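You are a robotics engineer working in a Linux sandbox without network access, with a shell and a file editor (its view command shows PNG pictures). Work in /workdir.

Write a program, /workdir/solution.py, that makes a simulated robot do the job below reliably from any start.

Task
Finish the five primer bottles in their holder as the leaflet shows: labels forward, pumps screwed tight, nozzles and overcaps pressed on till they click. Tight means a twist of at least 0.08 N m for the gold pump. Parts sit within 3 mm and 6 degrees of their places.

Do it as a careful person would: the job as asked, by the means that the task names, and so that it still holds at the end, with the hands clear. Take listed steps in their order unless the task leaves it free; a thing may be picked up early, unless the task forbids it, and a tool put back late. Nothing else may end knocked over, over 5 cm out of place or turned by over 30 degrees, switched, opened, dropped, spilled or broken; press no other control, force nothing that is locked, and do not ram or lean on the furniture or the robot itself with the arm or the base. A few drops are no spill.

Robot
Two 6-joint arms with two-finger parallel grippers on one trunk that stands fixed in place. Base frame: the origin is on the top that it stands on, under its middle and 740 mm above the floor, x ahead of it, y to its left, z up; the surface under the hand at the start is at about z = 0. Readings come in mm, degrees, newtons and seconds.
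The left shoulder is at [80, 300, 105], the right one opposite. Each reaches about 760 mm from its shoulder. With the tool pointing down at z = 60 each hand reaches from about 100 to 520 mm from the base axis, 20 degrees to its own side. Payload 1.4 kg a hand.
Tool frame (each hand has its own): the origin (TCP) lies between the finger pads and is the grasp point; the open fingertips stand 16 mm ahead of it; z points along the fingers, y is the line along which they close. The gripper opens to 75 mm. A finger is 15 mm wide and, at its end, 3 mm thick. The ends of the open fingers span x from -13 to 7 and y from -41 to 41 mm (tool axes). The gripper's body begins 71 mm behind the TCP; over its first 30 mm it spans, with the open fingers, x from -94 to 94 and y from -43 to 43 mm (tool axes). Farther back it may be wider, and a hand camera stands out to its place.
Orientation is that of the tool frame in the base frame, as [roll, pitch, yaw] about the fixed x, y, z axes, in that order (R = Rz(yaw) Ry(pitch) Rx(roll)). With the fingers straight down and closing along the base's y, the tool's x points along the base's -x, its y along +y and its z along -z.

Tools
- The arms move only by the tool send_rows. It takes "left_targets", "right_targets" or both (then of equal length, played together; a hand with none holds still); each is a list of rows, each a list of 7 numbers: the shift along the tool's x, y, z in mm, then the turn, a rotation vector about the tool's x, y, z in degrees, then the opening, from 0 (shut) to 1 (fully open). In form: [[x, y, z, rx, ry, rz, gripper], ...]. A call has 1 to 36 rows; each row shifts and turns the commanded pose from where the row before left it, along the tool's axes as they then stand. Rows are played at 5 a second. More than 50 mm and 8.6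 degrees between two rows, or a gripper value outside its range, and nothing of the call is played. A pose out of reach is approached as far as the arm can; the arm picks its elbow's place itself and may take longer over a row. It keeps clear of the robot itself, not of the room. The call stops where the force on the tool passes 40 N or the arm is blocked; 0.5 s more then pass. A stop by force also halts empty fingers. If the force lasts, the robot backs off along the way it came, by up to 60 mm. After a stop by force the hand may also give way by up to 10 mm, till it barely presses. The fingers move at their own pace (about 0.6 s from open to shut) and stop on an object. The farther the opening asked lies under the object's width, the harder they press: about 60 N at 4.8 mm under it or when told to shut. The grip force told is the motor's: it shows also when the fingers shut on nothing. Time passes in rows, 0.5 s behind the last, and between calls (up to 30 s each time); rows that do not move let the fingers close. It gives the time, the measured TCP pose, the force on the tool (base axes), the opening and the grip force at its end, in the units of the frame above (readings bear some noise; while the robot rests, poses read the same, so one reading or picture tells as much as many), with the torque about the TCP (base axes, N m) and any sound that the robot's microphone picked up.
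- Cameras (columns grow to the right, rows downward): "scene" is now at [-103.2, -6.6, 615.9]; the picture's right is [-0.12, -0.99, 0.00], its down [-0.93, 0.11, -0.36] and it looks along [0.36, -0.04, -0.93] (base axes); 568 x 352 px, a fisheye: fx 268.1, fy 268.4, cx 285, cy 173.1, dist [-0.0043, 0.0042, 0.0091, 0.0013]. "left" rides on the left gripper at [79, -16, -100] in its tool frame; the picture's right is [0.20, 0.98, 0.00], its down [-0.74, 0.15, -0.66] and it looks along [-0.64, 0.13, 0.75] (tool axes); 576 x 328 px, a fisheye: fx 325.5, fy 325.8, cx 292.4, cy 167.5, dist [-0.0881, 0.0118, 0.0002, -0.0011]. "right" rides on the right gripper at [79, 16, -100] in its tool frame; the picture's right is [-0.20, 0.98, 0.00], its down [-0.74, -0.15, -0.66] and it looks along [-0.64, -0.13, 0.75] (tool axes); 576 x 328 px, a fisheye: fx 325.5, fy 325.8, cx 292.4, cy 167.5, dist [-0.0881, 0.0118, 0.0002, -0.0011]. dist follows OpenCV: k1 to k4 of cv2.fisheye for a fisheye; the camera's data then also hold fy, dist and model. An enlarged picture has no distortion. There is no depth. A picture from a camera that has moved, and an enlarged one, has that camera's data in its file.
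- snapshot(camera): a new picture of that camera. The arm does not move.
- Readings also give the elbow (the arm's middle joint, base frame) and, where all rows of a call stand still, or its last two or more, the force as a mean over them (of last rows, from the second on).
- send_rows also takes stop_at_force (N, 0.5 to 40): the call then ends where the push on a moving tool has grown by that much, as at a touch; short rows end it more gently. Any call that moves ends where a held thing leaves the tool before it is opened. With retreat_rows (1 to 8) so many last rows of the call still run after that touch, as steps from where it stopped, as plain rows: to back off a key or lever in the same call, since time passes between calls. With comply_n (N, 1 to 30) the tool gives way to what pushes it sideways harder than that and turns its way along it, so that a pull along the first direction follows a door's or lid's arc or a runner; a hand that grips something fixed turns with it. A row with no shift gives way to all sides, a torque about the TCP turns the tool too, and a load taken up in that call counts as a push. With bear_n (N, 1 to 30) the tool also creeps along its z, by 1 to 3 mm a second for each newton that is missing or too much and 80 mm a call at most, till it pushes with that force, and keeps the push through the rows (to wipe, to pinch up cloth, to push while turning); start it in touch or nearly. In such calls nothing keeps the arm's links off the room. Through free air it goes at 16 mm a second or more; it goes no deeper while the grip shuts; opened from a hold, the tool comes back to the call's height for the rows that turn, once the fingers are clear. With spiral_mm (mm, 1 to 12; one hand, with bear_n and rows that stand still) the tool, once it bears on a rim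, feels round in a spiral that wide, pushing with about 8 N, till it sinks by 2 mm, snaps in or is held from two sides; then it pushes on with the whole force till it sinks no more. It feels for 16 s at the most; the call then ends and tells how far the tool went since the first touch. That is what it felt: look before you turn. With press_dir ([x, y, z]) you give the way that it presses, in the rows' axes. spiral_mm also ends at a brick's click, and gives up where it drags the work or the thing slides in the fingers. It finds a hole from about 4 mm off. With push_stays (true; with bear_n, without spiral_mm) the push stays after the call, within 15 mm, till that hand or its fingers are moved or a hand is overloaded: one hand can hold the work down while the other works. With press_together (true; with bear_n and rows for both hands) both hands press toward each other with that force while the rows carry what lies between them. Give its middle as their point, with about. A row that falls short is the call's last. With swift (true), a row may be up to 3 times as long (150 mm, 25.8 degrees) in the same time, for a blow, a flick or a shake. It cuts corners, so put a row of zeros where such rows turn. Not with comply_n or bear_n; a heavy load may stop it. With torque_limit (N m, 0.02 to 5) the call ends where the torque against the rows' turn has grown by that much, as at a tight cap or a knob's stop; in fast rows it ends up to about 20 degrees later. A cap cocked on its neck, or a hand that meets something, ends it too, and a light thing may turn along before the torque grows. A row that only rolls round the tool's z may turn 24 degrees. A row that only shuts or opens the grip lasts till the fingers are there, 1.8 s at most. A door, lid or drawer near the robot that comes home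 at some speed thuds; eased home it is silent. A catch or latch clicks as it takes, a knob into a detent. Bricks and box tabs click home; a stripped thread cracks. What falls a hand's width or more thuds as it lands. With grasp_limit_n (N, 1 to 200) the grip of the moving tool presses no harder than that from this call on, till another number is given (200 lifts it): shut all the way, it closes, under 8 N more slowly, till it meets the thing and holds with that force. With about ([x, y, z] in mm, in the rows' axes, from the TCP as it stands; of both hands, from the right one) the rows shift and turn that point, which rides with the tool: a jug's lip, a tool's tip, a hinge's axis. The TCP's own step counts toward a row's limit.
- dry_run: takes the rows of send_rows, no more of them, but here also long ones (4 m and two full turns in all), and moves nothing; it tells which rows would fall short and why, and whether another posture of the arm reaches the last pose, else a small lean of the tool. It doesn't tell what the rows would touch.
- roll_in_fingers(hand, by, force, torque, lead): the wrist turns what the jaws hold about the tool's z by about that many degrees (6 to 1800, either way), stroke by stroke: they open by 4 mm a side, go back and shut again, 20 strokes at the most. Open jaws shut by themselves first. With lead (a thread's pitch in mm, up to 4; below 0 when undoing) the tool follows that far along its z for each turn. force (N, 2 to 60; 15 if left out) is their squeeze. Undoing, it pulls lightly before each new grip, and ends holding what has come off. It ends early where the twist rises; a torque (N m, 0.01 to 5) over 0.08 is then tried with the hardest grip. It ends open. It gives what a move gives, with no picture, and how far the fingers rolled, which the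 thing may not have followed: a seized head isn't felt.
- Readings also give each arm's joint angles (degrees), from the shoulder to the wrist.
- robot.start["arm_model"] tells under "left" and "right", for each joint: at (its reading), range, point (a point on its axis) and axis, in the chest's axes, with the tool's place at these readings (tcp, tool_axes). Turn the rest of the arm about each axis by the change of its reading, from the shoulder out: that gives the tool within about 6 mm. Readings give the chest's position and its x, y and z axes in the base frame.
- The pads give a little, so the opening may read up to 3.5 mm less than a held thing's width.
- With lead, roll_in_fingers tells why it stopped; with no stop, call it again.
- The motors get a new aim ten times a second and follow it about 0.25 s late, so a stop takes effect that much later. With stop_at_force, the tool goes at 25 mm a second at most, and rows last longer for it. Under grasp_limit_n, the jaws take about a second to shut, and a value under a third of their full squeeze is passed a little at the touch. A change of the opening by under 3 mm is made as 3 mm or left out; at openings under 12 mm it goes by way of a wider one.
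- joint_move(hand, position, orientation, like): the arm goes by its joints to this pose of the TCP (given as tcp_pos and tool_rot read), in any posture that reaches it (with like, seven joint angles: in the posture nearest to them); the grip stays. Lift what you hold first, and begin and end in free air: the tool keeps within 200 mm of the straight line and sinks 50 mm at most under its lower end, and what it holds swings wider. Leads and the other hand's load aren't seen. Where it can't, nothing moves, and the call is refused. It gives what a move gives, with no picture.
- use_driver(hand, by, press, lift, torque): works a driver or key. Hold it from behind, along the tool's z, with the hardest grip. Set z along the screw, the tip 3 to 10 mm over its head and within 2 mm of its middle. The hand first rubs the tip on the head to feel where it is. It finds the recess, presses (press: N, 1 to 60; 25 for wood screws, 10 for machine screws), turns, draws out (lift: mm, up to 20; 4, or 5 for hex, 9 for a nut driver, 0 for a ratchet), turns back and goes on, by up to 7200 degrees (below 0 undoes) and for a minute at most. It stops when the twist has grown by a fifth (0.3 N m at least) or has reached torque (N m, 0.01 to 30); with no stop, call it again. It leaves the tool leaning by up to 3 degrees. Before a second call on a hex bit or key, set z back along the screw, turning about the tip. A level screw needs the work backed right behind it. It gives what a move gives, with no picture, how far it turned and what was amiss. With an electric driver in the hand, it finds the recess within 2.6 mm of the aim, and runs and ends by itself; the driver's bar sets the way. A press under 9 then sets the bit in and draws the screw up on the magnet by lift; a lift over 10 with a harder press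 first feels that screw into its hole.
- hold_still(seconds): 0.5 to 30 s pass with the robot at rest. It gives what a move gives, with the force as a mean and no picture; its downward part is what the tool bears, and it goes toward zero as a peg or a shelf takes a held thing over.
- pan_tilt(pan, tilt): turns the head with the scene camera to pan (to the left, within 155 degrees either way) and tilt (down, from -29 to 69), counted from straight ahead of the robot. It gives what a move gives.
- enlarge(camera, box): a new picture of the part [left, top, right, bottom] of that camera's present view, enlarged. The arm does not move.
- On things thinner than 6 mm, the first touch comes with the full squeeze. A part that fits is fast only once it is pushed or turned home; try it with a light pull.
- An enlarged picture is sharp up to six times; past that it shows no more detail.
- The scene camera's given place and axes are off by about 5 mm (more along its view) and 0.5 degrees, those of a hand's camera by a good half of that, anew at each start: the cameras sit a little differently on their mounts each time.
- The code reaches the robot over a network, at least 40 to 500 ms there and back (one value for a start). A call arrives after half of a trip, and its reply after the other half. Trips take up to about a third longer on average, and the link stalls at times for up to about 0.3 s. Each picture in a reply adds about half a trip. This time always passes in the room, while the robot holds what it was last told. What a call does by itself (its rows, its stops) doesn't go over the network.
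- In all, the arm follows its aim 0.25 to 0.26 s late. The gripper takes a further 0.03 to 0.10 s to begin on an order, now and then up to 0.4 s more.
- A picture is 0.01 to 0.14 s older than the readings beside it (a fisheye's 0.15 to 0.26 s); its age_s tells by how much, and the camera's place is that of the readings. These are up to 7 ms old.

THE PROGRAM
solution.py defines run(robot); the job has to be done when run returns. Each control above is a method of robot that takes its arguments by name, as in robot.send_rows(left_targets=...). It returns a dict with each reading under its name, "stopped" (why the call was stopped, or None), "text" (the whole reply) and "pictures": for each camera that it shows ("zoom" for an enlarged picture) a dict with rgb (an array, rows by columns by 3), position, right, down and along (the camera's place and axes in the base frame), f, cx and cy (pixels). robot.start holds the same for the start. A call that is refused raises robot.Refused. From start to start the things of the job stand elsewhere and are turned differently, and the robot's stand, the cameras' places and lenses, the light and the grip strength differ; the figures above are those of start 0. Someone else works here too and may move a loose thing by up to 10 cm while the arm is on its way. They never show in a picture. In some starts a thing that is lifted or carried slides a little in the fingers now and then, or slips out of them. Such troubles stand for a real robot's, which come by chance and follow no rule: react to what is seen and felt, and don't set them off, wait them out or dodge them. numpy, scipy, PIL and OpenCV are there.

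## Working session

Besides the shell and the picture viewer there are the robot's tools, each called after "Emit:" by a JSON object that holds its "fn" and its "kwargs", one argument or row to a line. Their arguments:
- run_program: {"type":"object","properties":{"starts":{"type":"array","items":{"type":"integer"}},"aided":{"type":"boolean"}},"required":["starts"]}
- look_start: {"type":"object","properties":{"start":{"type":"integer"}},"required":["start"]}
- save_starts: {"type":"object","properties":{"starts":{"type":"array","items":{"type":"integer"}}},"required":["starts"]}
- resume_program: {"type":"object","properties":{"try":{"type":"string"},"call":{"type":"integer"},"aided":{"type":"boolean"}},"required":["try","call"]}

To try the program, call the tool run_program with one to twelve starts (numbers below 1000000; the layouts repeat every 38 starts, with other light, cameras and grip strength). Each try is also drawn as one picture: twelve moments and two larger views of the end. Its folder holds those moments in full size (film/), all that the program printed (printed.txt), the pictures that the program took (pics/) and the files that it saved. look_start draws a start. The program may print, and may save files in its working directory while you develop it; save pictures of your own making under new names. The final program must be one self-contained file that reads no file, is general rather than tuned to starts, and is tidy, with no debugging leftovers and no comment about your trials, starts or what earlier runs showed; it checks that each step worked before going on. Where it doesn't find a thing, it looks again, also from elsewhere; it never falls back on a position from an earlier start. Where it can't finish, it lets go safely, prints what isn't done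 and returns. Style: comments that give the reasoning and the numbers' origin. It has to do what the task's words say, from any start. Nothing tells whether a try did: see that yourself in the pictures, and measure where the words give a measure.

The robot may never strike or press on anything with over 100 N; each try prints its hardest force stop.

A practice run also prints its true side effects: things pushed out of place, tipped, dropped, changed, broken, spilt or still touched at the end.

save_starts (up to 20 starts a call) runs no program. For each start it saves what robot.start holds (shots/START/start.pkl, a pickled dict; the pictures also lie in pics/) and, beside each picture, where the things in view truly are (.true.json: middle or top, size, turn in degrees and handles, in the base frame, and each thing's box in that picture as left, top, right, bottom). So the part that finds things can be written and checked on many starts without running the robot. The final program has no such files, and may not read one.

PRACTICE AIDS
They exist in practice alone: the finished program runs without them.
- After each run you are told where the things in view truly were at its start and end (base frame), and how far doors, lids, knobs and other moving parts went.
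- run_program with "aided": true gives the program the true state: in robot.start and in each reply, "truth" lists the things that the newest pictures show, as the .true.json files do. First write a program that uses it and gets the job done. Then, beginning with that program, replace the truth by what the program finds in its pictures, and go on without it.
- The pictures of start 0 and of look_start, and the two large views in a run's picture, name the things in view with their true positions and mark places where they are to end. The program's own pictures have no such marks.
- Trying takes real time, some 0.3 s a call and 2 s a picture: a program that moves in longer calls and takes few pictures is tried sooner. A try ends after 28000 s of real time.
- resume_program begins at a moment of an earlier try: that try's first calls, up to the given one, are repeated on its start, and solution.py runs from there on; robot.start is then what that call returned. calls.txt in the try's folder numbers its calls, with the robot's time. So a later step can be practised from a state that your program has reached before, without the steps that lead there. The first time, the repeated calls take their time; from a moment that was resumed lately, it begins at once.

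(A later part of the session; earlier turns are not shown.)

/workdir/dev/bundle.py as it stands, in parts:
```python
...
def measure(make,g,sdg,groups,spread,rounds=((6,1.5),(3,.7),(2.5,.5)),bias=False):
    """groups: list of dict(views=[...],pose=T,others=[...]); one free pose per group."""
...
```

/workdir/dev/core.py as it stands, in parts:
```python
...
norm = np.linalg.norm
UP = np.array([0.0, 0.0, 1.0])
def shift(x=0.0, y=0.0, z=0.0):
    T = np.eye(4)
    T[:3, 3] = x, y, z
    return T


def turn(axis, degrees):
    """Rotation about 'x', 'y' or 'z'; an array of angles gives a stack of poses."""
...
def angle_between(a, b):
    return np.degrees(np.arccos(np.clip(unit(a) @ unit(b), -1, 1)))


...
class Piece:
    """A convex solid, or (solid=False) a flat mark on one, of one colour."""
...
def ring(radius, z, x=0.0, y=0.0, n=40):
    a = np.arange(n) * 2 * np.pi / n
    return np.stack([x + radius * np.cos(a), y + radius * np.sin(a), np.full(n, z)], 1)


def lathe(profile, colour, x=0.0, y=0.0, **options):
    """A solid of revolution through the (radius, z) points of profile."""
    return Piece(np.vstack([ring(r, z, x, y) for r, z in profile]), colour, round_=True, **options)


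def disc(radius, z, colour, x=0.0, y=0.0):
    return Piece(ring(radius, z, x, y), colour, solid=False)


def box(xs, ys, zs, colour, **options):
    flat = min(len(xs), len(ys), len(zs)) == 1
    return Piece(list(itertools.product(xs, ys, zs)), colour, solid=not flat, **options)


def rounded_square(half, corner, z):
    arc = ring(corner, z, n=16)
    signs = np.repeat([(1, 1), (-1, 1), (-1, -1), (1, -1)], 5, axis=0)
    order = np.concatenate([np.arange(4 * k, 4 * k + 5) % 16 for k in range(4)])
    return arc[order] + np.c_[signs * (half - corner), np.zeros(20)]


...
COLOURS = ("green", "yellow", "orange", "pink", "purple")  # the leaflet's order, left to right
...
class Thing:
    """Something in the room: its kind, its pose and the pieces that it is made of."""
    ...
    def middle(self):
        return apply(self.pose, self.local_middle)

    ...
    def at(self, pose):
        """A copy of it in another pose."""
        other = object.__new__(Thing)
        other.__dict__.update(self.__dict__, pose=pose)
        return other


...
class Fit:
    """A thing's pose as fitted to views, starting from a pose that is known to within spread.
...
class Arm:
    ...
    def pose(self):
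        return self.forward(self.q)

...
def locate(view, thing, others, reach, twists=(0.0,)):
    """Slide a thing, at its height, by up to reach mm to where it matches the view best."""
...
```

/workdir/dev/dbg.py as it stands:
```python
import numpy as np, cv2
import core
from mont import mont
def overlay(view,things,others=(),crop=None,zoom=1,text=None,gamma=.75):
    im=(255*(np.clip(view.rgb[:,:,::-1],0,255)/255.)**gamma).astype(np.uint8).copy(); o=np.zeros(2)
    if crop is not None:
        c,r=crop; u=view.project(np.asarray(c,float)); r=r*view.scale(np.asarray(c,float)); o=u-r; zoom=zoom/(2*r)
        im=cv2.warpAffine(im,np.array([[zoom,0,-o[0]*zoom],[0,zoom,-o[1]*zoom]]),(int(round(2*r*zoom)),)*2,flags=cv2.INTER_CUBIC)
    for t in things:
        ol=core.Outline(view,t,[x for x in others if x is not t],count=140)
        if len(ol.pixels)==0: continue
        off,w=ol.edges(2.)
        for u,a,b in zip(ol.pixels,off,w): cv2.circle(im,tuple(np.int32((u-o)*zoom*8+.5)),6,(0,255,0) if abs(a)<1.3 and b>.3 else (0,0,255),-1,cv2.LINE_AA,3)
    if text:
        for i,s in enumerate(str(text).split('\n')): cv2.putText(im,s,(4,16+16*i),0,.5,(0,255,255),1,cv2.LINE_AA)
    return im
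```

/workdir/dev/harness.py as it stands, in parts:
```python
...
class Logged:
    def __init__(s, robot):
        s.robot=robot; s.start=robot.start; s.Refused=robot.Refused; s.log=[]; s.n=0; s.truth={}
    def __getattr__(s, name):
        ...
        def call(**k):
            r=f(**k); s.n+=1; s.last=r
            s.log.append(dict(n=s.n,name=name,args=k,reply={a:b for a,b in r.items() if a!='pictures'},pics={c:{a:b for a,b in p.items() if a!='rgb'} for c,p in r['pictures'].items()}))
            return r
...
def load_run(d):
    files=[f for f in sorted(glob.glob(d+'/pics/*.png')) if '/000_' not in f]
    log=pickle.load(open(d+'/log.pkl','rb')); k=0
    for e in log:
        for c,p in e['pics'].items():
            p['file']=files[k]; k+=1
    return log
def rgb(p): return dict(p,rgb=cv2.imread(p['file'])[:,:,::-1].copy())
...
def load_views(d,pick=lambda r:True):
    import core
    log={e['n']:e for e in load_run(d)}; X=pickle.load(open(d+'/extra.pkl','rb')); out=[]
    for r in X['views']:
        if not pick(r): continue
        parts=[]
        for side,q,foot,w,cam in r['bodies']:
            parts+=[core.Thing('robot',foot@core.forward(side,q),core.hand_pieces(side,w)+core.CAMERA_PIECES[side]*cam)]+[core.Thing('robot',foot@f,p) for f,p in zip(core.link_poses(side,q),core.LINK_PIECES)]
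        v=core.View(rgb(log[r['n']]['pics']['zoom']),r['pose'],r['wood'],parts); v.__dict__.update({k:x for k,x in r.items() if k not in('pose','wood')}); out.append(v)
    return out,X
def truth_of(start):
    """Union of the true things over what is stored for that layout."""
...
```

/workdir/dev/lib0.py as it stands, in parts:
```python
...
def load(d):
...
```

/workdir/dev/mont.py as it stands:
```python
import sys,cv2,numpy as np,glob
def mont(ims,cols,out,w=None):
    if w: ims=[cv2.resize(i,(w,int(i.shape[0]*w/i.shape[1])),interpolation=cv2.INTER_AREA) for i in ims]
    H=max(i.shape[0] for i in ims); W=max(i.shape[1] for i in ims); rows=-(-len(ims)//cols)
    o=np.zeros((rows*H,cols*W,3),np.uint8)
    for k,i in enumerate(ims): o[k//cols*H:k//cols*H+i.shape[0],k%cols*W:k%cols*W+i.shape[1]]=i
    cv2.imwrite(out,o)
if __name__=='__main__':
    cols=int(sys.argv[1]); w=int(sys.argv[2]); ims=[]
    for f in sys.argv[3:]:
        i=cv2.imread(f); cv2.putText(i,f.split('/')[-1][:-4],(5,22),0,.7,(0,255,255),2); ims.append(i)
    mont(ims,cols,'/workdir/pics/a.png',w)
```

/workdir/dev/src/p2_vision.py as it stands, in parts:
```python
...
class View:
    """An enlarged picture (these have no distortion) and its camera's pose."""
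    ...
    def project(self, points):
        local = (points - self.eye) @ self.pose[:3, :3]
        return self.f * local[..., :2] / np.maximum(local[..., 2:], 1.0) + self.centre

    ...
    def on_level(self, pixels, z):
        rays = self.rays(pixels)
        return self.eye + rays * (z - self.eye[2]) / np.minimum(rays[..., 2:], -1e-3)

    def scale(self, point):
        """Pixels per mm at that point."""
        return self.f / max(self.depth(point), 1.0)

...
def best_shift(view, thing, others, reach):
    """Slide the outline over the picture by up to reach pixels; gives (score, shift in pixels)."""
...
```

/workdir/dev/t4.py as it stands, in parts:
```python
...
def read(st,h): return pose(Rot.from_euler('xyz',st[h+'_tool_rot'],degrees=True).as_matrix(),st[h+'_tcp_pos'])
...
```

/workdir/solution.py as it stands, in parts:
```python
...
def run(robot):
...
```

Emit:
{"fn": "run_program", "kwargs": {
  "starts": [0,1,3,7]
}}

```text
start 0: the program crashed; ended at 194 s after 89 calls; force stops 0; side effects: none; picture: runs/012_start0/film.png
truly, at the start (base frame, mm): green primer bottle middle [292.0, 362.0, 38.0], turned 12.0 degrees; yellow primer bottle middle [423.0, 209.0, 38.0], turned 169.0 degrees; orange primer bottle middle [285.0, 285.0, 38.0], turned 2.0 degrees; pink primer bottle middle [209.0, 177.0, 38.0], turned -145.0 degrees; purple primer bottle middle [417.0, -66.0, 38.0], turned 22.0 degrees; gold pump middle [429.0, -19.0, 13.0], turned 13.0 degrees; white nozzle middle [213.0, 310.0, 7.0], turned -11.0 degrees; round overcap middle [145.0, -9.0, 15.0], turned -153.0 degrees; gold pump middle [483.0, -159.0, 12.0], turned 132.0 degrees; round overcap middle [172.0, -327.0, 15.0], turned -60.0 degrees; gold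 pump middle [150.0, -191.0, 12.0], turned 175.0 degrees; round overcap middle [317.0, -298.0, 15.0], turned -124.0 degrees; gold pump middle [529.0, -294.0, 12.0], turned -41.0 degrees; round overcap middle [238.0, -41.0, 15.0], turned -56.0 degrees; gold pump middle [240.0, -294.0, 12.0], turned -46.0 degrees; white nozzle middle [359.0, 227.0, 7.0], turned -113.0 degrees
truly, at the end (base frame, mm): green primer bottle middle [292.0, 362.0, 38.0], turned 12.0 degrees; yellow primer bottle middle [423.0, 209.0, 38.0], turned 169.0 degrees; orange primer bottle middle [285.0, 285.0, 38.0], turned 2.0 degrees; pink primer bottle middle [209.0, 177.0, 38.0], turned -145.0 degrees; purple primer bottle middle [417.0, -66.0, 38.0], turned 22.0 degrees; gold pump middle [429.0, -19.0, 13.0], turned 13.0 degrees; white nozzle middle [213.0, 310.0, 7.0], turned -11.0 degrees; round overcap middle [145.0, -9.0, 15.0], turned -153.0 degrees; gold pump middle [483.0, -159.0, 12.0], turned 132.0 degrees; white nozzle middle [230.0, 103.0, 7.0], turned -93.0 degrees; round overcap middle [172.0, -327.0, 15.0], turned -60.0 degrees; gold pump middle [150.0, -191.0, 12.0], turned 175.0 degrees; white nozzle middle [104.0, -122.0, 7.0], turned -68.0 degrees; round overcap middle [317.0, -298.0, 15.0], turned -124.0 degrees; gold pump middle [529.0, -294.0, 12.0], turned -41.0 degrees; white nozzle middle [155.0, 161.0, 7.0], turned 89.0 degrees
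no clear way for the left arm
no clear way for the left arm
no clear way for the left arm
no clear way for the left arm
no clear way for the left arm
no clear way for the left arm
Traceback (most recent call last):
  File "solution.py", line 51, in run
    robot.save(views=robot.views,values=cal and cal.values,mounts={a.name:(a.given_mount,a.mount) for a in g.arms},holder=H.pose)
    ~~~~~~~~~~^^^^^^^^^^^^^^^^^^^^^^^^^^^^^^^^^^^^^^^^^^^^^^^^^^^^^^^^^^^^^^^^^^^^^^^^^^^^^^^^^^^^^^^^^^^^^^^^^^^^^^^^^^^^^^^^^^^
  File "/workdir/dev/harness.py", line 15, in save
    if extra: pickle.dump(extra,open('extra.pkl','wb'))
              ~~~~~~~~~~~^^^^^^^^^^^^^^^^^^^^^^^^^^^^^^
AttributeError: Can't get local object 'Logged.__getattr__.<locals>.call'

start 1: the program crashed; ended at 197 s after 110 calls; force stops 0; side effects: none; picture: runs/012_start1/film.png
truly, at the start (base frame, mm): green primer bottle middle [385.0, 267.0, 38.0], turned 159.0 degrees; yellow primer bottle middle [457.0, 328.0, 38.0], turned -82.0 degrees; orange primer bottle middle [425.0, 185.0, 38.0], turned -35.0 degrees; pink primer bottle middle [93.0, 152.0, 38.0], turned 128.0 degrees; purple primer bottle middle [476.0, 42.0, 38.0], turned 66.0 degrees; gold pump middle [454.0, -131.0, 12.0], turned 80.0 degrees; round overcap middle [308.0, -248.0, 15.0], turned 113.0 degrees; gold pump middle [260.0, -140.0, 13.0], turned -40.0 degrees; round overcap middle [250.0, -298.0, 15.0], turned 162.0 degrees; gold pump middle [530.0, -260.0, 12.0], turned 83.0 degrees; white nozzle middle [280.0, 313.0, 7.0], turned -40.0 degrees; round overcap middle [426.0, -77.0, 15.0], turned 116.0 degrees; gold pump middle [386.0, 83.0, 12.0], turned -161.0 degrees; round overcap middle [421.0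, -6.0, 15.0], turned -169.0 degrees; gold pump middle [168.0, -94.0, 12.0], turned -75.0 degrees; white nozzle middle [370.0, 173.0, 7.0], turned 48.0 degrees
truly, at the end (base frame, mm): green primer bottle middle [385.0, 267.0, 38.0], turned 159.0 degrees; yellow primer bottle middle [457.0, 328.0, 38.0], turned -82.0 degrees; orange primer bottle middle [425.0, 185.0, 38.0], turned -35.0 degrees; pink primer bottle middle [93.0, 152.0, 38.0], turned 128.0 degrees; purple primer bottle middle [476.0, 42.0, 38.0], turned 66.0 degrees; gold pump middle [454.0, -131.0, 12.0], turned 80.0 degrees; white nozzle middle [214.0, 7.0, 7.0], turned 144.0 degrees; round overcap middle [308.0, -248.0, 15.0], turned 113.0 degrees; gold pump middle [260.0, -140.0, 13.0], turned -40.0 degrees; white nozzle middle [68.0, -62.0, 7.0], turned -91.0 degrees; round overcap middle [250.0, -298.0, 15.0], turned 162.0 degrees; gold pump middle [530.0, -260.0, 12.0], turned 83.0 degrees; white nozzle middle [280.0, 313.0, 7.0], turned -40.0 degrees; round overcap middle [426.0, -77.0, 15.0], turned 116.0 degrees; gold pump middle [386.0, 83.0, 12.0], turned -161.0 degrees; white nozzle middle [215.0, 194.0, 7.0], turned 155.0 degrees
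no clear way for the right arm
Traceback (most recent call last):
  File "solution.py", line 51, in run
    robot.save(views=robot.views,values=cal and cal.values,mounts={a.name:(a.given_mount,a.mount) for a in g.arms},holder=H.pose)
    ~~~~~~~~~~^^^^^^^^^^^^^^^^^^^^^^^^^^^^^^^^^^^^^^^^^^^^^^^^^^^^^^^^^^^^^^^^^^^^^^^^^^^^^^^^^^^^^^^^^^^^^^^^^^^^^^^^^^^^^^^^^^^
  File "/workdir/dev/harness.py", line 15, in save
    if extra: pickle.dump(extra,open('extra.pkl','wb'))
              ~~~~~~~~~~~^^^^^^^^^^^^^^^^^^^^^^^^^^^^^^
AttributeError: Can't get local object 'Logged.__getattr__.<locals>.call'

start 3: the program crashed; ended at 261 s after 118 calls; force stops 0; side effects: none; picture: runs/012_start3/film.png
truly, at the start (base frame, mm): green primer bottle middle [353.0, 171.0, 38.0], turned -96.0 degrees; yellow primer bottle middle [298.0, 418.0, 38.0], turned 23.0 degrees; orange primer bottle middle [253.0, 286.0, 38.0], turned 59.0 degrees; pink primer bottle middle [385.0, 474.0, 38.0], turned 74.0 degrees; purple primer bottle middle [287.0, 349.0, 38.0], turned 24.0 degrees; gold pump middle [111.0, -159.0, 12.0], turned -149.0 degrees; white nozzle middle [442.0, 332.0, 7.0], turned -26.0 degrees; round overcap middle [136.0, -220.0, 15.0], turned 128.0 degrees; gold pump middle [411.0, 98.0, 12.0], turned -89.0 degrees; round overcap middle [533.0, -178.0, 15.0], turned 44.0 degrees; gold pump middle [169.0, -47.0, 12.0], turned 115.0 degrees; round overcap middle [361.0, -350.0, 15.0], turned -160.0 degrees; gold pump middle [506.0, -72.0, 13.0], turned 82.0 degrees; round overcap middle [447.0, -26.0, 15.0], turned -116.0 degrees; gold pump middle [434.0, -267.0, 13.0], turned 48.0 degrees; white nozzle middle [404.0, 146.0, 7.0], turned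 -177.0 degrees
truly, at the end (base frame, mm): green primer bottle middle [353.0, 171.0, 38.0], turned -96.0 degrees; yellow primer bottle middle [298.0, 418.0, 38.0], turned 23.0 degrees; orange primer bottle middle [253.0, 286.0, 38.0], turned 59.0 degrees; pink primer bottle middle [385.0, 474.0, 38.0], turned 74.0 degrees; purple primer bottle middle [287.0, 349.0, 38.0], turned 24.0 degrees; gold pump middle [111.0, -159.0, 12.0], turned -149.0 degrees; white nozzle middle [442.0, 332.0, 7.0], turned -26.0 degrees; round overcap middle [136.0, -220.0, 15.0], turned 128.0 degrees; gold pump middle [411.0, 98.0, 12.0], turned -89.0 degrees; white nozzle middle [239.0, 117.0, 7.0], turned 127.0 degrees; round overcap middle [533.0, -178.0, 15.0], turned 44.0 degrees; gold pump middle [169.0, -47.0, 12.0], turned 115.0 degrees; white nozzle middle [195.0, 47.0, 7.0], turned -131.0 degrees; round overcap middle [361.0, -350.0, 15.0], turned -160.0 degrees; gold pump middle [506.0, -72.0, 13.0], turned 82.0 degrees; white nozzle middle [185.0, 234.0, 7.0], turned -95.0 degrees
Traceback (most recent call last):
  File "solution.py", line 51, in run
    robot.save(views=robot.views,values=cal and cal.values,mounts={a.name:(a.given_mount,a.mount) for a in g.arms},holder=H.pose)
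    ~~~~~~~~~~^^^^^^^^^^^^^^^^^^^^^^^^^^^^^^^^^^^^^^^^^^^^^^^^^^^^^^^^^^^^^^^^^^^^^^^^^^^^^^^^^^^^^^^^^^^^^^^^^^^^^^^^^^^^^^^^^^^
  File "/workdir/dev/harness.py", line 15, in save
    if extra: pickle.dump(extra,open('extra.pkl','wb'))
              ~~~~~~~~~~~^^^^^^^^^^^^^^^^^^^^^^^^^^^^^^
AttributeError: Can't get local object 'Logged.__getattr__.<locals>.call'

start 7: the program crashed; ended at 238 s after 114 calls; force stops 0; side effects: none; picture: runs/012_start7/film.png
truly, at the start (base frame, mm): green primer bottle middle [347.0, 123.0, 38.0], turned -89.0 degrees; yellow primer bottle middle [432.0, -91.0, 38.0], turned -117.0 degrees; orange primer bottle middle [144.0, 83.0, 38.0], turned -33.0 degrees; pink primer bottle middle [273.0, 233.0, 38.0], turned -41.0 degrees; purple primer bottle middle [429.0, 61.0, 38.0], turned -149.0 degrees; gold pump middle [398.0, -410.0, 12.0], turned 17.0 degrees; round overcap middle [218.0, -170.0, 15.0], turned 94.0 degrees; gold pump middle [191.0, -394.0, 12.0], turned -26.0 degrees; round overcap middle [283.0, -372.0, 15.0], turned -150.0 degrees; gold pump middle [498.0, -406.0, 12.0], turned 7.0 degrees; white nozzle middle [380.0, 73.0, 7.0], turned -94.0 degrees; round overcap middle [375.0, -86.0, 15.0], turned -97.0 degrees; gold pump middle [130.0, -136.0, 12.0], turned 104.0 degrees; white nozzle middle [313.0, -163.0, 7.0], turned 106.0 degrees; round overcap middle [512.0, -234.0, 15.0], turned 106.0 degrees; gold pump middle [303.0, -115.0, 12.0], turned -179.0 degrees
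truly, at the end (base frame, mm): green primer bottle middle [347.0, 123.0, 38.0], turned -89.0 degrees; yellow primer bottle middle [432.0, -91.0, 38.0], turned -117.0 degrees; orange primer bottle middle [144.0, 83.0, 38.0], turned -33.0 degrees; pink primer bottle middle [273.0, 233.0, 38.0], turned -41.0 degrees; purple primer bottle middle [429.0, 61.0, 38.0], turned -149.0 degrees; gold pump middle [398.0, -410.0, 12.0], turned 17.0 degrees; round overcap middle [218.0, -170.0, 15.0], turned 94.0 degrees; gold pump middle [191.0, -394.0, 12.0], turned -26.0 degrees; round overcap middle [283.0, -372.0, 15.0], turned -150.0 degrees; gold pump middle [498.0, -406.0, 12.0], turned 7.0 degrees; white nozzle middle [380.0, 73.0, 7.0], turned -94.0 degrees; round overcap middle [375.0, -86.0, 15.0], turned -97.0 degrees; gold pump middle [130.0, -136.0, 12.0], turned 104.0 degrees; white nozzle middle [313.0, -163.0, 7.0], turned 106.0 degrees; round overcap middle [512.0, -234.0, 15.0], turned 106.0 degrees; gold pump middle [303.0, -115.0, 12.0], turned -179.0 degrees
Traceback (most recent call last):
  File "solution.py", line 51, in run
    robot.save(views=robot.views,values=cal and cal.values,mounts={a.name:(a.given_mount,a.mount) for a in g.arms},holder=H.pose)
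    ~~~~~~~~~~^^^^^^^^^^^^^^^^^^^^^^^^^^^^^^^^^^^^^^^^^^^^^^^^^^^^^^^^^^^^^^^^^^^^^^^^^^^^^^^^^^^^^^^^^^^^^^^^^^^^^^^^^^^^^^^^^^^
  File "/workdir/dev/harness.py", line 15, in save
    if extra: pickle.dump(extra,open('extra.pkl','wb'))
              ~~~~~~~~~~~^^^^^^^^^^^^^^^^^^^^^^^^^^^^^^
AttributeError: Can't get local object 'Logged.__getattr__.<locals>.call'
```

```bash
cd /workdir/dev; sed -i 's/s.log=\[\]; s.n=0; s.truth={}/s.log=[]; s.n=0; s.truth={}; s.tag=None/' harness.py; cat >> harness.py <<'E'
class Replay:
    """Feeds a program the replies of a logged run."""
    class Refused(Exception): pass
    class End(BaseException): pass
    def __init__(s,d): s.log=load_run(d); s.start=pickle.load(open(d+'/start.pkl','rb')); s.i=0
    def __getattr__(s,name):
        def call(**k):
            if s.i>=len(s.log): raise Replay.End('log ended')
            e=s.log[s.i]
            if e['name']!=name: raise Replay.End(f'call {s.i+1} was {e["name"]}, now {name}')
            s.i+=1
            if 'refused' in e: raise Replay.Refused(e['refused'])
            return dict(e['reply'],pictures={c:{a:b for a,b in rgb(p).items() if a!='file'} for c,p in e['pics'].items()})
        return call
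E
python3 - <<'E'
p='harness.py'
s=open(p).read()
s=s.replace("r=f(**k); s.n+=1; s.last=r\n","""try: r=f(**k)
            except s.Refused as e:
                s.log.append(dict(n=s.n,name=name,args=k,refused=str(e),reply={},pics={})); raise
            s.n+=1; s.last=r
""")
s=s.replace("log={e['n']:e for e in load_run(d)}","log={e['n']:e for e in load_run(d) if 'refused' not in e}")
open(p,'w').write(s)
E
cat > replay.py <<'E'
import sys,os,runpy; sys.path.insert(0,'/workdir/dev')
from harness import *
for d in sys.argv[1:]:
    d=os.path.abspath(d); here=os.getcwd(); r=Replay(d); os.chdir(d)
    try: runpy.run_path('/workdir/solution.py')['run'](r)
    except Replay.End as e: print(d,e)
    os.chdir(here)
E
cp ../solution.py exp_measure.py; cp ../runs/012_start0/log.pkl /tmp/log0.pkl; python3 replay.py ../runs/012_start{0,1,3,7}; python3 - <<'E'
import sys; sys.path.insert(0,'/workdir/dev')
from harness import *; from mont import mont; import core
V,X=load_views('/workdir/runs/012_start3',lambda r:r['tag']!='cal' and r['tag'])
print([(v.n,v.name[0],v.tag if isinstance(v.tag,str) else v.tag[0]) for v in V])
mont([v.rgb[:,:,::-1].astype('uint8') for v in V if v.name=='right' or v.tag!='finger'],7,'/workdir/pics/a.png',280)
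E
```

```text
no clear way for the left arm
no clear way for the left arm
no clear way for the left arm
no clear way for the left arm
no clear way for the left arm
no clear way for the left arm
no clear way for the right arm
[(35, 'l', 'finger'), (37, 'l', 'finger'), (39, 'l', 'finger'), (41, 'l', 'finger'), (44, 'l', 'pink'), (46, 'l', 'pink'), (48, 'l', 'pink'), (50, 'l', 'pink'), (53, 'l', 'pump'), (55, 'l', 'pump'), (57, 'l', 'pump'), (59, 'l', 'pump'), (61, 'l', 'nozzle'), (63, 'l', 'nozzle'), (87, 'r', 'finger'), (89, 'r', 'finger'), (91, 'r', 'finger'), (93, 'r', 'finger'), (96, 'r', 'pump'), (98, 'r', 'pump'), (100, 'r', 'pump'), (102, 'r', 'pump'), (104, 'r', 'nozzle'), (106, 'r', 'nozzle'), (108, 'r', 'overcap'), (110, 'r', 'rack'), (112, 'r', 'rack'), (114, 'r', 'rack'), (116, 'r', 'rack')]
```

View /workdir/pics/a.png

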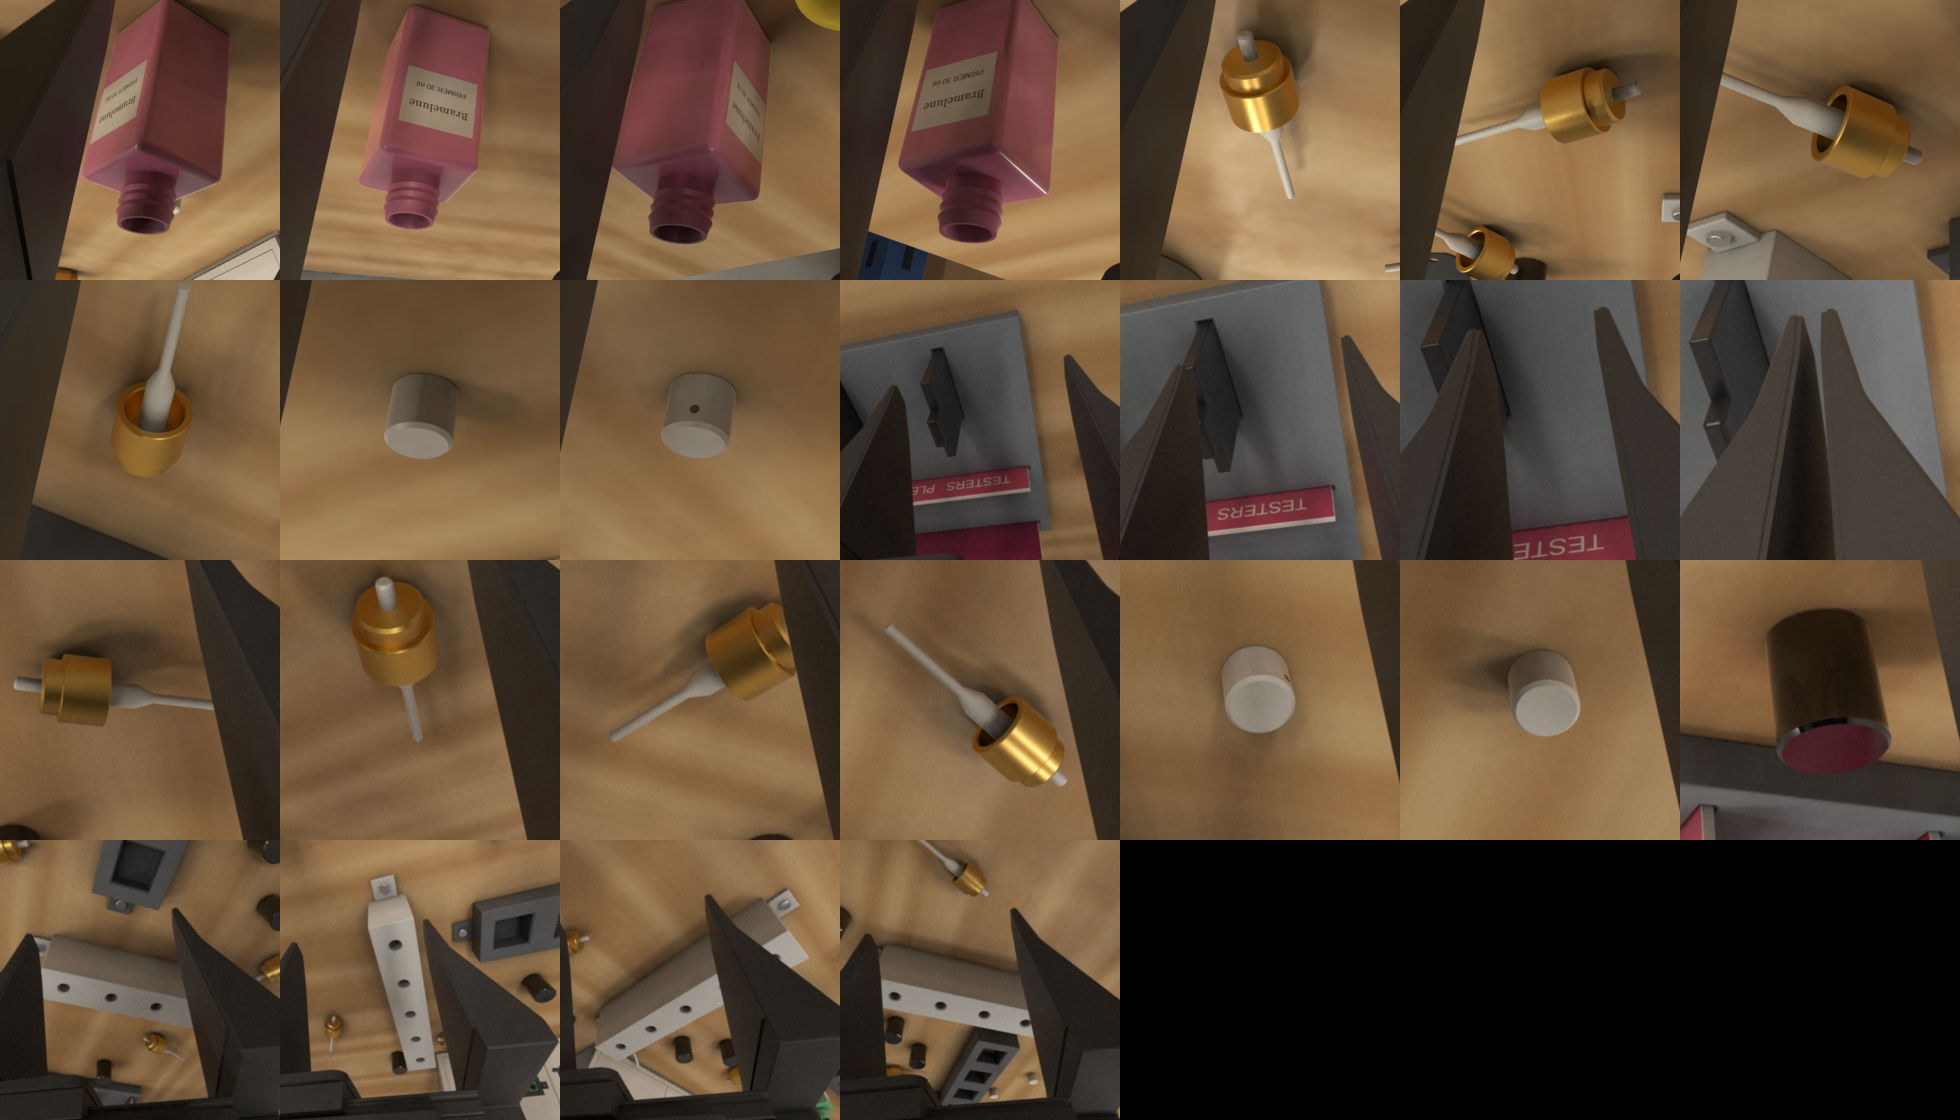

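```bash
cd /workdir/dev
cat > t12.py <<'E'
from bundle import *
from harness import *
from dbg import *
np.set_printoptions(precision=2,suppress=True,linewidth=220)
groups={}
for st in (0,1,3,7):
    V,X=load_views(f'../runs/012_start{st}',lambda r:isinstance(r['tag'],tuple)); T=truth_of(st)
    for key in sorted({(v.name,v.tag) for v in V}):
        vs=[v for v in V if (v.name,v.tag)==key]; kind,c=key[1]; c=np.array(c); t=min(T,key=lambda t:norm(t['centre']-c))
        best=None
        for h in (np.arange(0,360,10) if kind=='pump' else [t['yaw']]):
            th=Thing(kind,shift(*c)@turn('z',h)@turn('y',90)@shift(z=-43) if kind=='pump' else shift(c[0],c[1],0)@turn('z',h))
            for v in vs[:2]:
                sc,px=best_shift(v,th,[],12*v.scale(c))
                if best is None or sc>best[0]: best=(sc,shift(*v.on_level(v.project(th.middle)+px,th.middle[2])-th.middle)@th.pose,h)
        th=th.at(best[1]); f=Fit(vs,th,[],[5,5,3,2,2,8] if kind=='pump' else [5,5,3,1,1,5],reach=16)
        print(st,key[0],kind,len(vs),'%.2f %.2f'%(best[0],f.score),th.at(f.pose).middle-c,'tilt %.1f'%angle_between(f.pose[:3,2],UP),t['yaw'],best[2])
        groups.setdefault('bottle' if kind in COLOURS else kind,[]).append((st,kind,f.pose,[v.n for v in vs]))
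pickle.dump(groups,open('groups.pkl','wb'))
V,X=load_views(f'../runs/012_start3',lambda r:r['n'] in(46,50,96,102,63,108))
mont([(255*(v.rgb[:,:,::-1]/255)**.7).astype('uint8') for v in V],3,'../pics/a.png')
E
python3 t12.py
```

```text
0 left green 2 0.45 0.63 [ 1.58 -1.11 -0.38] tilt 0.4 12.0 12.0
0 right overcap 2 0.28 0.32 [-0.33 -2.5  -0.75] tilt 0.5 -153.0 -153.0
1 left nozzle 2 0.49 0.46 [-0.22 -6.54 -2.76] tilt 0.3 156.0 156.0
1 left pump 4 0.38 0.42 [ 0.67 -7.11 -1.4 ] tilt 89.2 -161.0 110
1 left yellow 4 0.12 0.15 [ 3.6  -5.85  0.64] tilt 0.9 -82.0 -82.0
1 right nozzle 1 0.61 0.91 [-1.26 -0.36 -3.46] tilt 0.1 -91.0 -91.0
1 right overcap 1 0.04 0.16 [-1.91 -4.02 -1.62] tilt 0.2 113.0 113.0
1 right pump 2 0.23 0.53 [ 0.79 -3.14 -1.61] tilt 88.7 -40.0 210
3 left nozzle 2 0.58 0.39 [ 1.18 -0.5   0.73] tilt 0.1 -26.0 -26.0
3 left pink 4 0.68 0.69 [ 0.36 -1.3   1.07] tilt 0.4 74.0 74.0
3 left pump 4 0.21 0.40 [-3.06 -1.24  0.23] tilt 90.1 115.0 20
3 right nozzle 2 0.68 0.62 [-1.65  0.25  0.06] tilt 0.3 -131.0 -131.0
3 right overcap 1 0.17 0.24 [-9.93 14.88 -2.04] tilt 0.3 -160.0 -160.0
3 right pump 4 0.20 0.54 [ 0.74  0.69 -0.8 ] tilt 90.0 48.0 160
7 left nozzle 2 0.61 0.62 [ 0.74 -0.47 -1.16] tilt 0.4 118.0 118.0
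7 left pink 4 0.56 0.70 [ 0.42 -1.75 -0.25] tilt 0.5 -41.0 -41.0
7 right nozzle 2 0.51 0.54 [ 0.24 -0.03  0.23] tilt 0.4 118.0 118.0
7 right orange 4 0.30 0.19 [5.73 3.11 0.84] tilt 0.7 -33.0 -33.0
7 right overcap 2 0.23 0.32 [-0.62 -0.48 -0.42] tilt 1.5 -150.0 -150.0
7 right pump 2 0.19 0.50 [-1.1  -0.01 -0.28] tilt 90.0 17.0 290
```

View /workdir/pics/a.png

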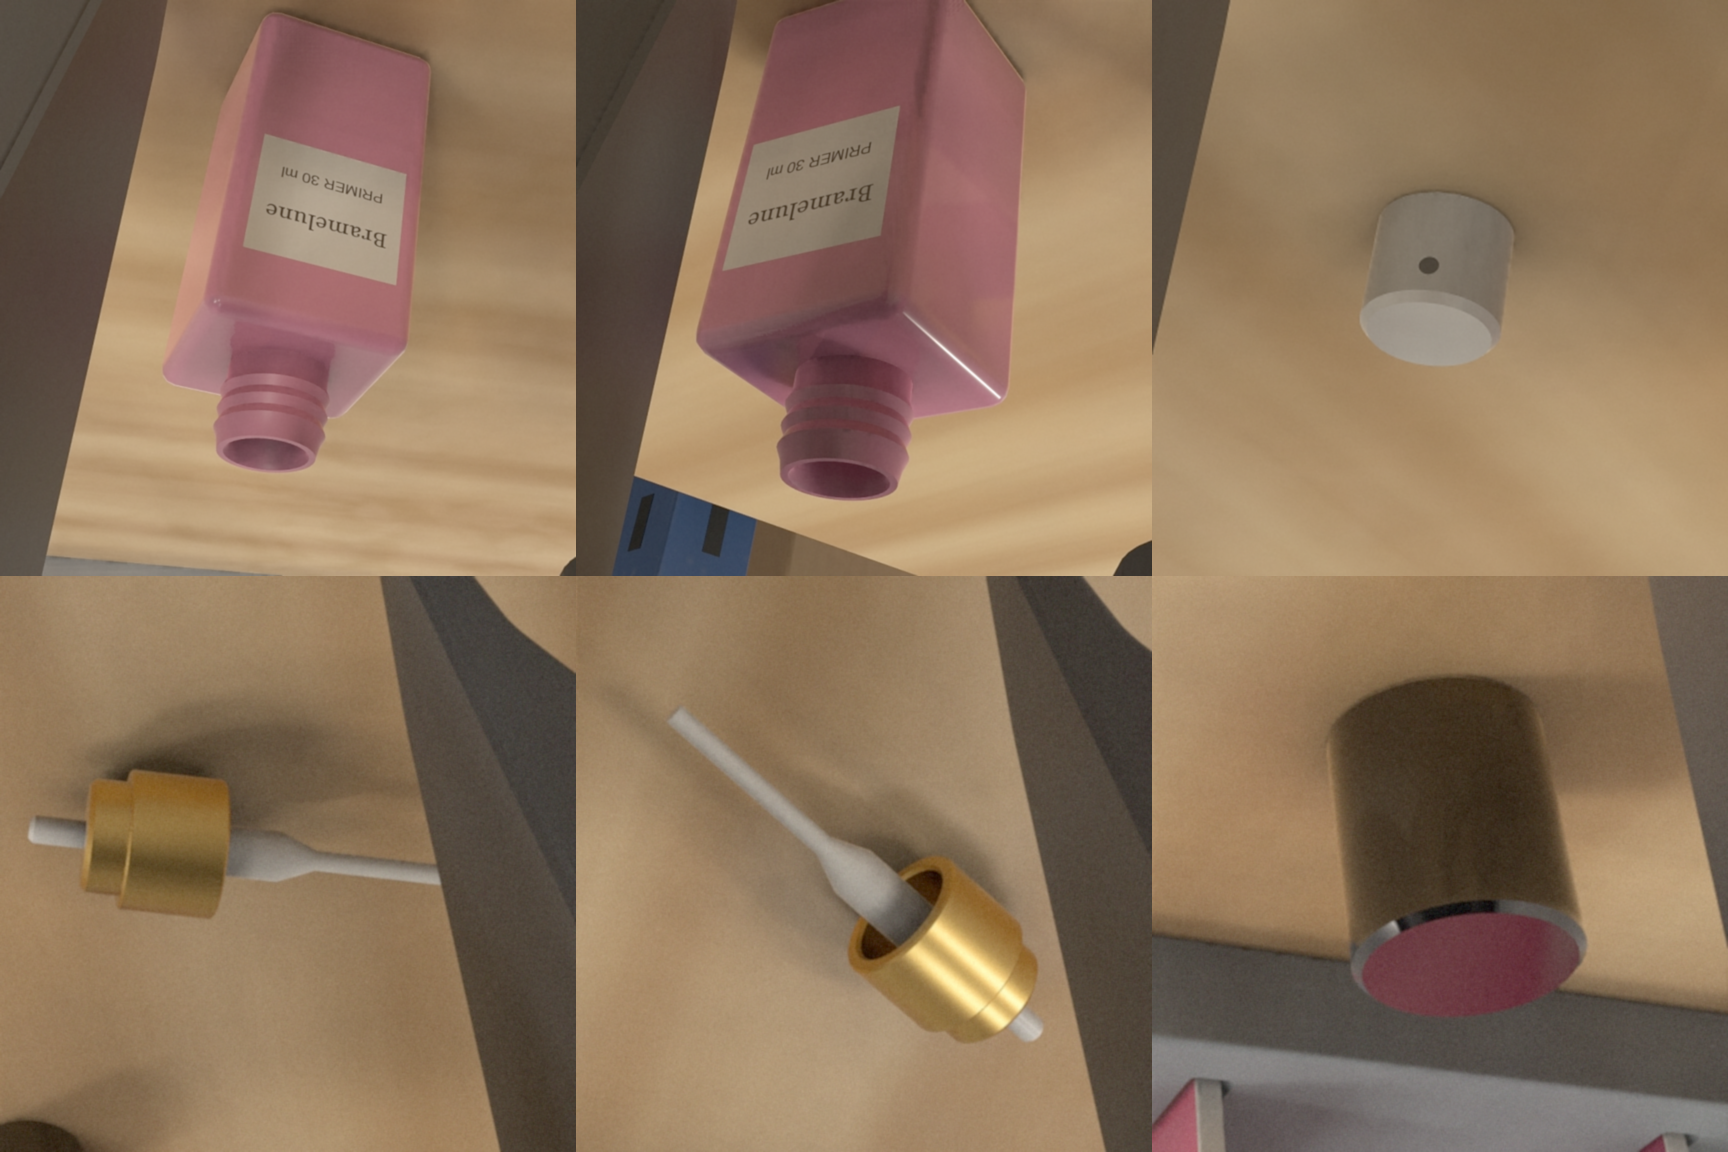

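```bash
cd /workdir/dev; cat >> bundle.py <<'E'
def shrink(v,point,most=4.):
    k=min(1,most/v.scale(point)); n=int(round(v.size[0]*k)); k=n/v.size[0]
    w=View(dict(rgb=cv2.resize(v.rgb,(n,n),interpolation=cv2.INTER_AREA),f=v.f*k,cx=(v.centre[0]+.5)*k-.5,cy=(v.centre[1]+.5)*k-.5),v.pose,v.wood,v.robot_parts); return w
E
cat > t13.py <<'E'
from bundle import *
from harness import *
from dbg import *
import sys
np.set_printoptions(precision=2,suppress=True,linewidth=220)
groups=pickle.load(open('groups.pkl','rb')); ims=[]
def bottle(g,c):
    h,cr,zb,zs,rn,rt,zt,rtop,top,rm,lw,l0,l1=g
    body=np.vstack([rounded_square(h-.6,cr-.5,0),rounded_square(h,cr,.8),rounded_square(h,cr,zb-.8),rounded_square(h-.7,cr-.5,zb+.3),ring(rn,zs,n=20)])
    return [Piece(body,c),lathe([(rn,zs),(rt,zs+4),(rt,zt),(rtop,top)],c),disc(rm,top,'dark')]+[box((s*h,),(-lw,lw),(l0,l1),'white') for s in(1,-1)]
M=dict(bottle=(bottle,[17,2,59,62,8,9,72,8,76,7,13,24,46]),
 pump=(lambda g,c:[lathe([(g[0]-.5,g[1]),(g[0],g[1]+.5),(g[0],g[2]-.4),(g[0]-.4,g[2])],'gold'),lathe([(g[3],g[2]),(g[3],g[4]-.6),(g[3]-.6,g[4])],'gold'),lathe([(g[5],g[4]),(g[5],g[6]-.6),(g[5]-.6,g[6])],'white'),lathe([(g[7],g[8]),(g[9],g[10]),(g[9],g[1])],'white'),lathe([(g[7],0),(g[7],g[8])],'white')],[12.4,53,69,10.3,76,2.5,86,2,36,4.5,43]),
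 nozzle=(lambda g,c:[lathe([(g[0],0),(g[0],g[1]-g[2]),(g[0]-g[2],g[1])],'white')],[8,14,1]),
 overcap=(lambda g,c:[lathe([(g[0],0),(g[0],g[1]-g[2]),(g[0]-g[2],g[1])],'dark')],[13,30,1]))
for kind in sys.argv[1:]:
    make,g=M[kind]
    for col in sorted({k for _,k,_,_ in groups[kind]}):
        G=[]
        for st,k,pose,ns in groups[kind]:
            if k!=col: continue
            V,X=load_views(f'../runs/012_start{st}',lambda r:r['n'] in ns); th=Thing('x',pose,make(g,col))
            for v in V:
                v=shrink(v,th.middle,3.5); s=locate(v,th,[],5); f=Fit([v],th,[],[2,2,1,.5,.5,2],reach=6,start=s)
                if f.score>.35: G.append(dict(views=[v],pose=f.pose,pose0=pose))
        if not G: print(kind,col,'none'); continue
        r=measure(lambda x:make(x,col),g,[2]*len(g),G,[1.5,1.5,1,.4,.4,2],rounds=((7,3),(5,1.5),(3,.7),(2.5,.5))); print(kind,col,len(G),r[0],'\n     sd',r[1],r[3:])
        for x in G[:{'bottle':2}.get(kind,4)]: th=Thing('x',x['pose'],make(r[0],col)); ims.append(overlay(x['views'][0],[th],[],crop=(th.middle,th.radius*1.1),zoom=330))
mont(ims,6,'../pics/a.png')
E
python3 t13.py bottle pump nozzle overcap
```

```text
bottle green 2 [16.42  1.21 60.32 62.    8.    8.58 72.11  7.36 75.56  6.8  13.   24.   46.  ] 
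     sd [0.13 0.44 0.3  2.   2.   0.13 0.8  0.29 0.42 0.41 2.   2.   2.  ] (np.float64(0.3038822154473342), np.float64(0.8192419825072886))
bottle orange 4 [17.09  3.52 59.51 62.    8.    8.67 71.66  7.98 74.84  6.57 13.   24.   46.  ] 
     sd [0.17 0.54 0.3  2.   2.   0.1  1.05 0.21 0.29 0.14 2.   2.   2.  ] (np.float64(0.33241500956246833), np.float64(0.9213893967093236))
bottle pink 8 [16.98  3.01 60.17 62.    8.    8.68 72.38  7.59 75.59  6.52 13.   24.   46.  ] 
     sd [0.09 0.29 0.19 2.   2.   0.07 0.63 0.43 0.3  0.5  2.   2.   2.  ] (np.float64(0.3149314933824772), np.float64(0.8970331588132635))
bottle yellow 1 [16.23  0.14 60.72 62.    8.    8.67 71.94  7.79 75.48  6.79 13.   24.   46.  ] 
     sd [0.24 0.72 0.91 2.   2.   0.17 1.41 0.21 0.84 0.16 2.   2.   2.  ] (np.float64(0.6324643227973505), np.float64(0.6666666666666666))
pump pump 16 [12.51 52.53 69.58 10.2  76.31  2.51 86.47  1.82 34.38  4.63 41.57] 
     sd [0.03 0.18 0.2  0.04 0.19 0.03 0.21 0.01 0.23 0.03 0.22] (np.float64(0.2000742090100101), np.float64(0.9176401869158879))
nozzle nozzle 10 [ 7.88 13.68  1.06] 
     sd [0.03 0.25 0.27] (np.float64(0.22572342137721743), np.float64(0.9527093596059113))
overcap overcap 6 [12.54 30.33  0.5 ] 
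     sd [0.04 0.27 0.3 ] (np.float64(0.4150159555161722), np.float64(0.8127490039840638))
```

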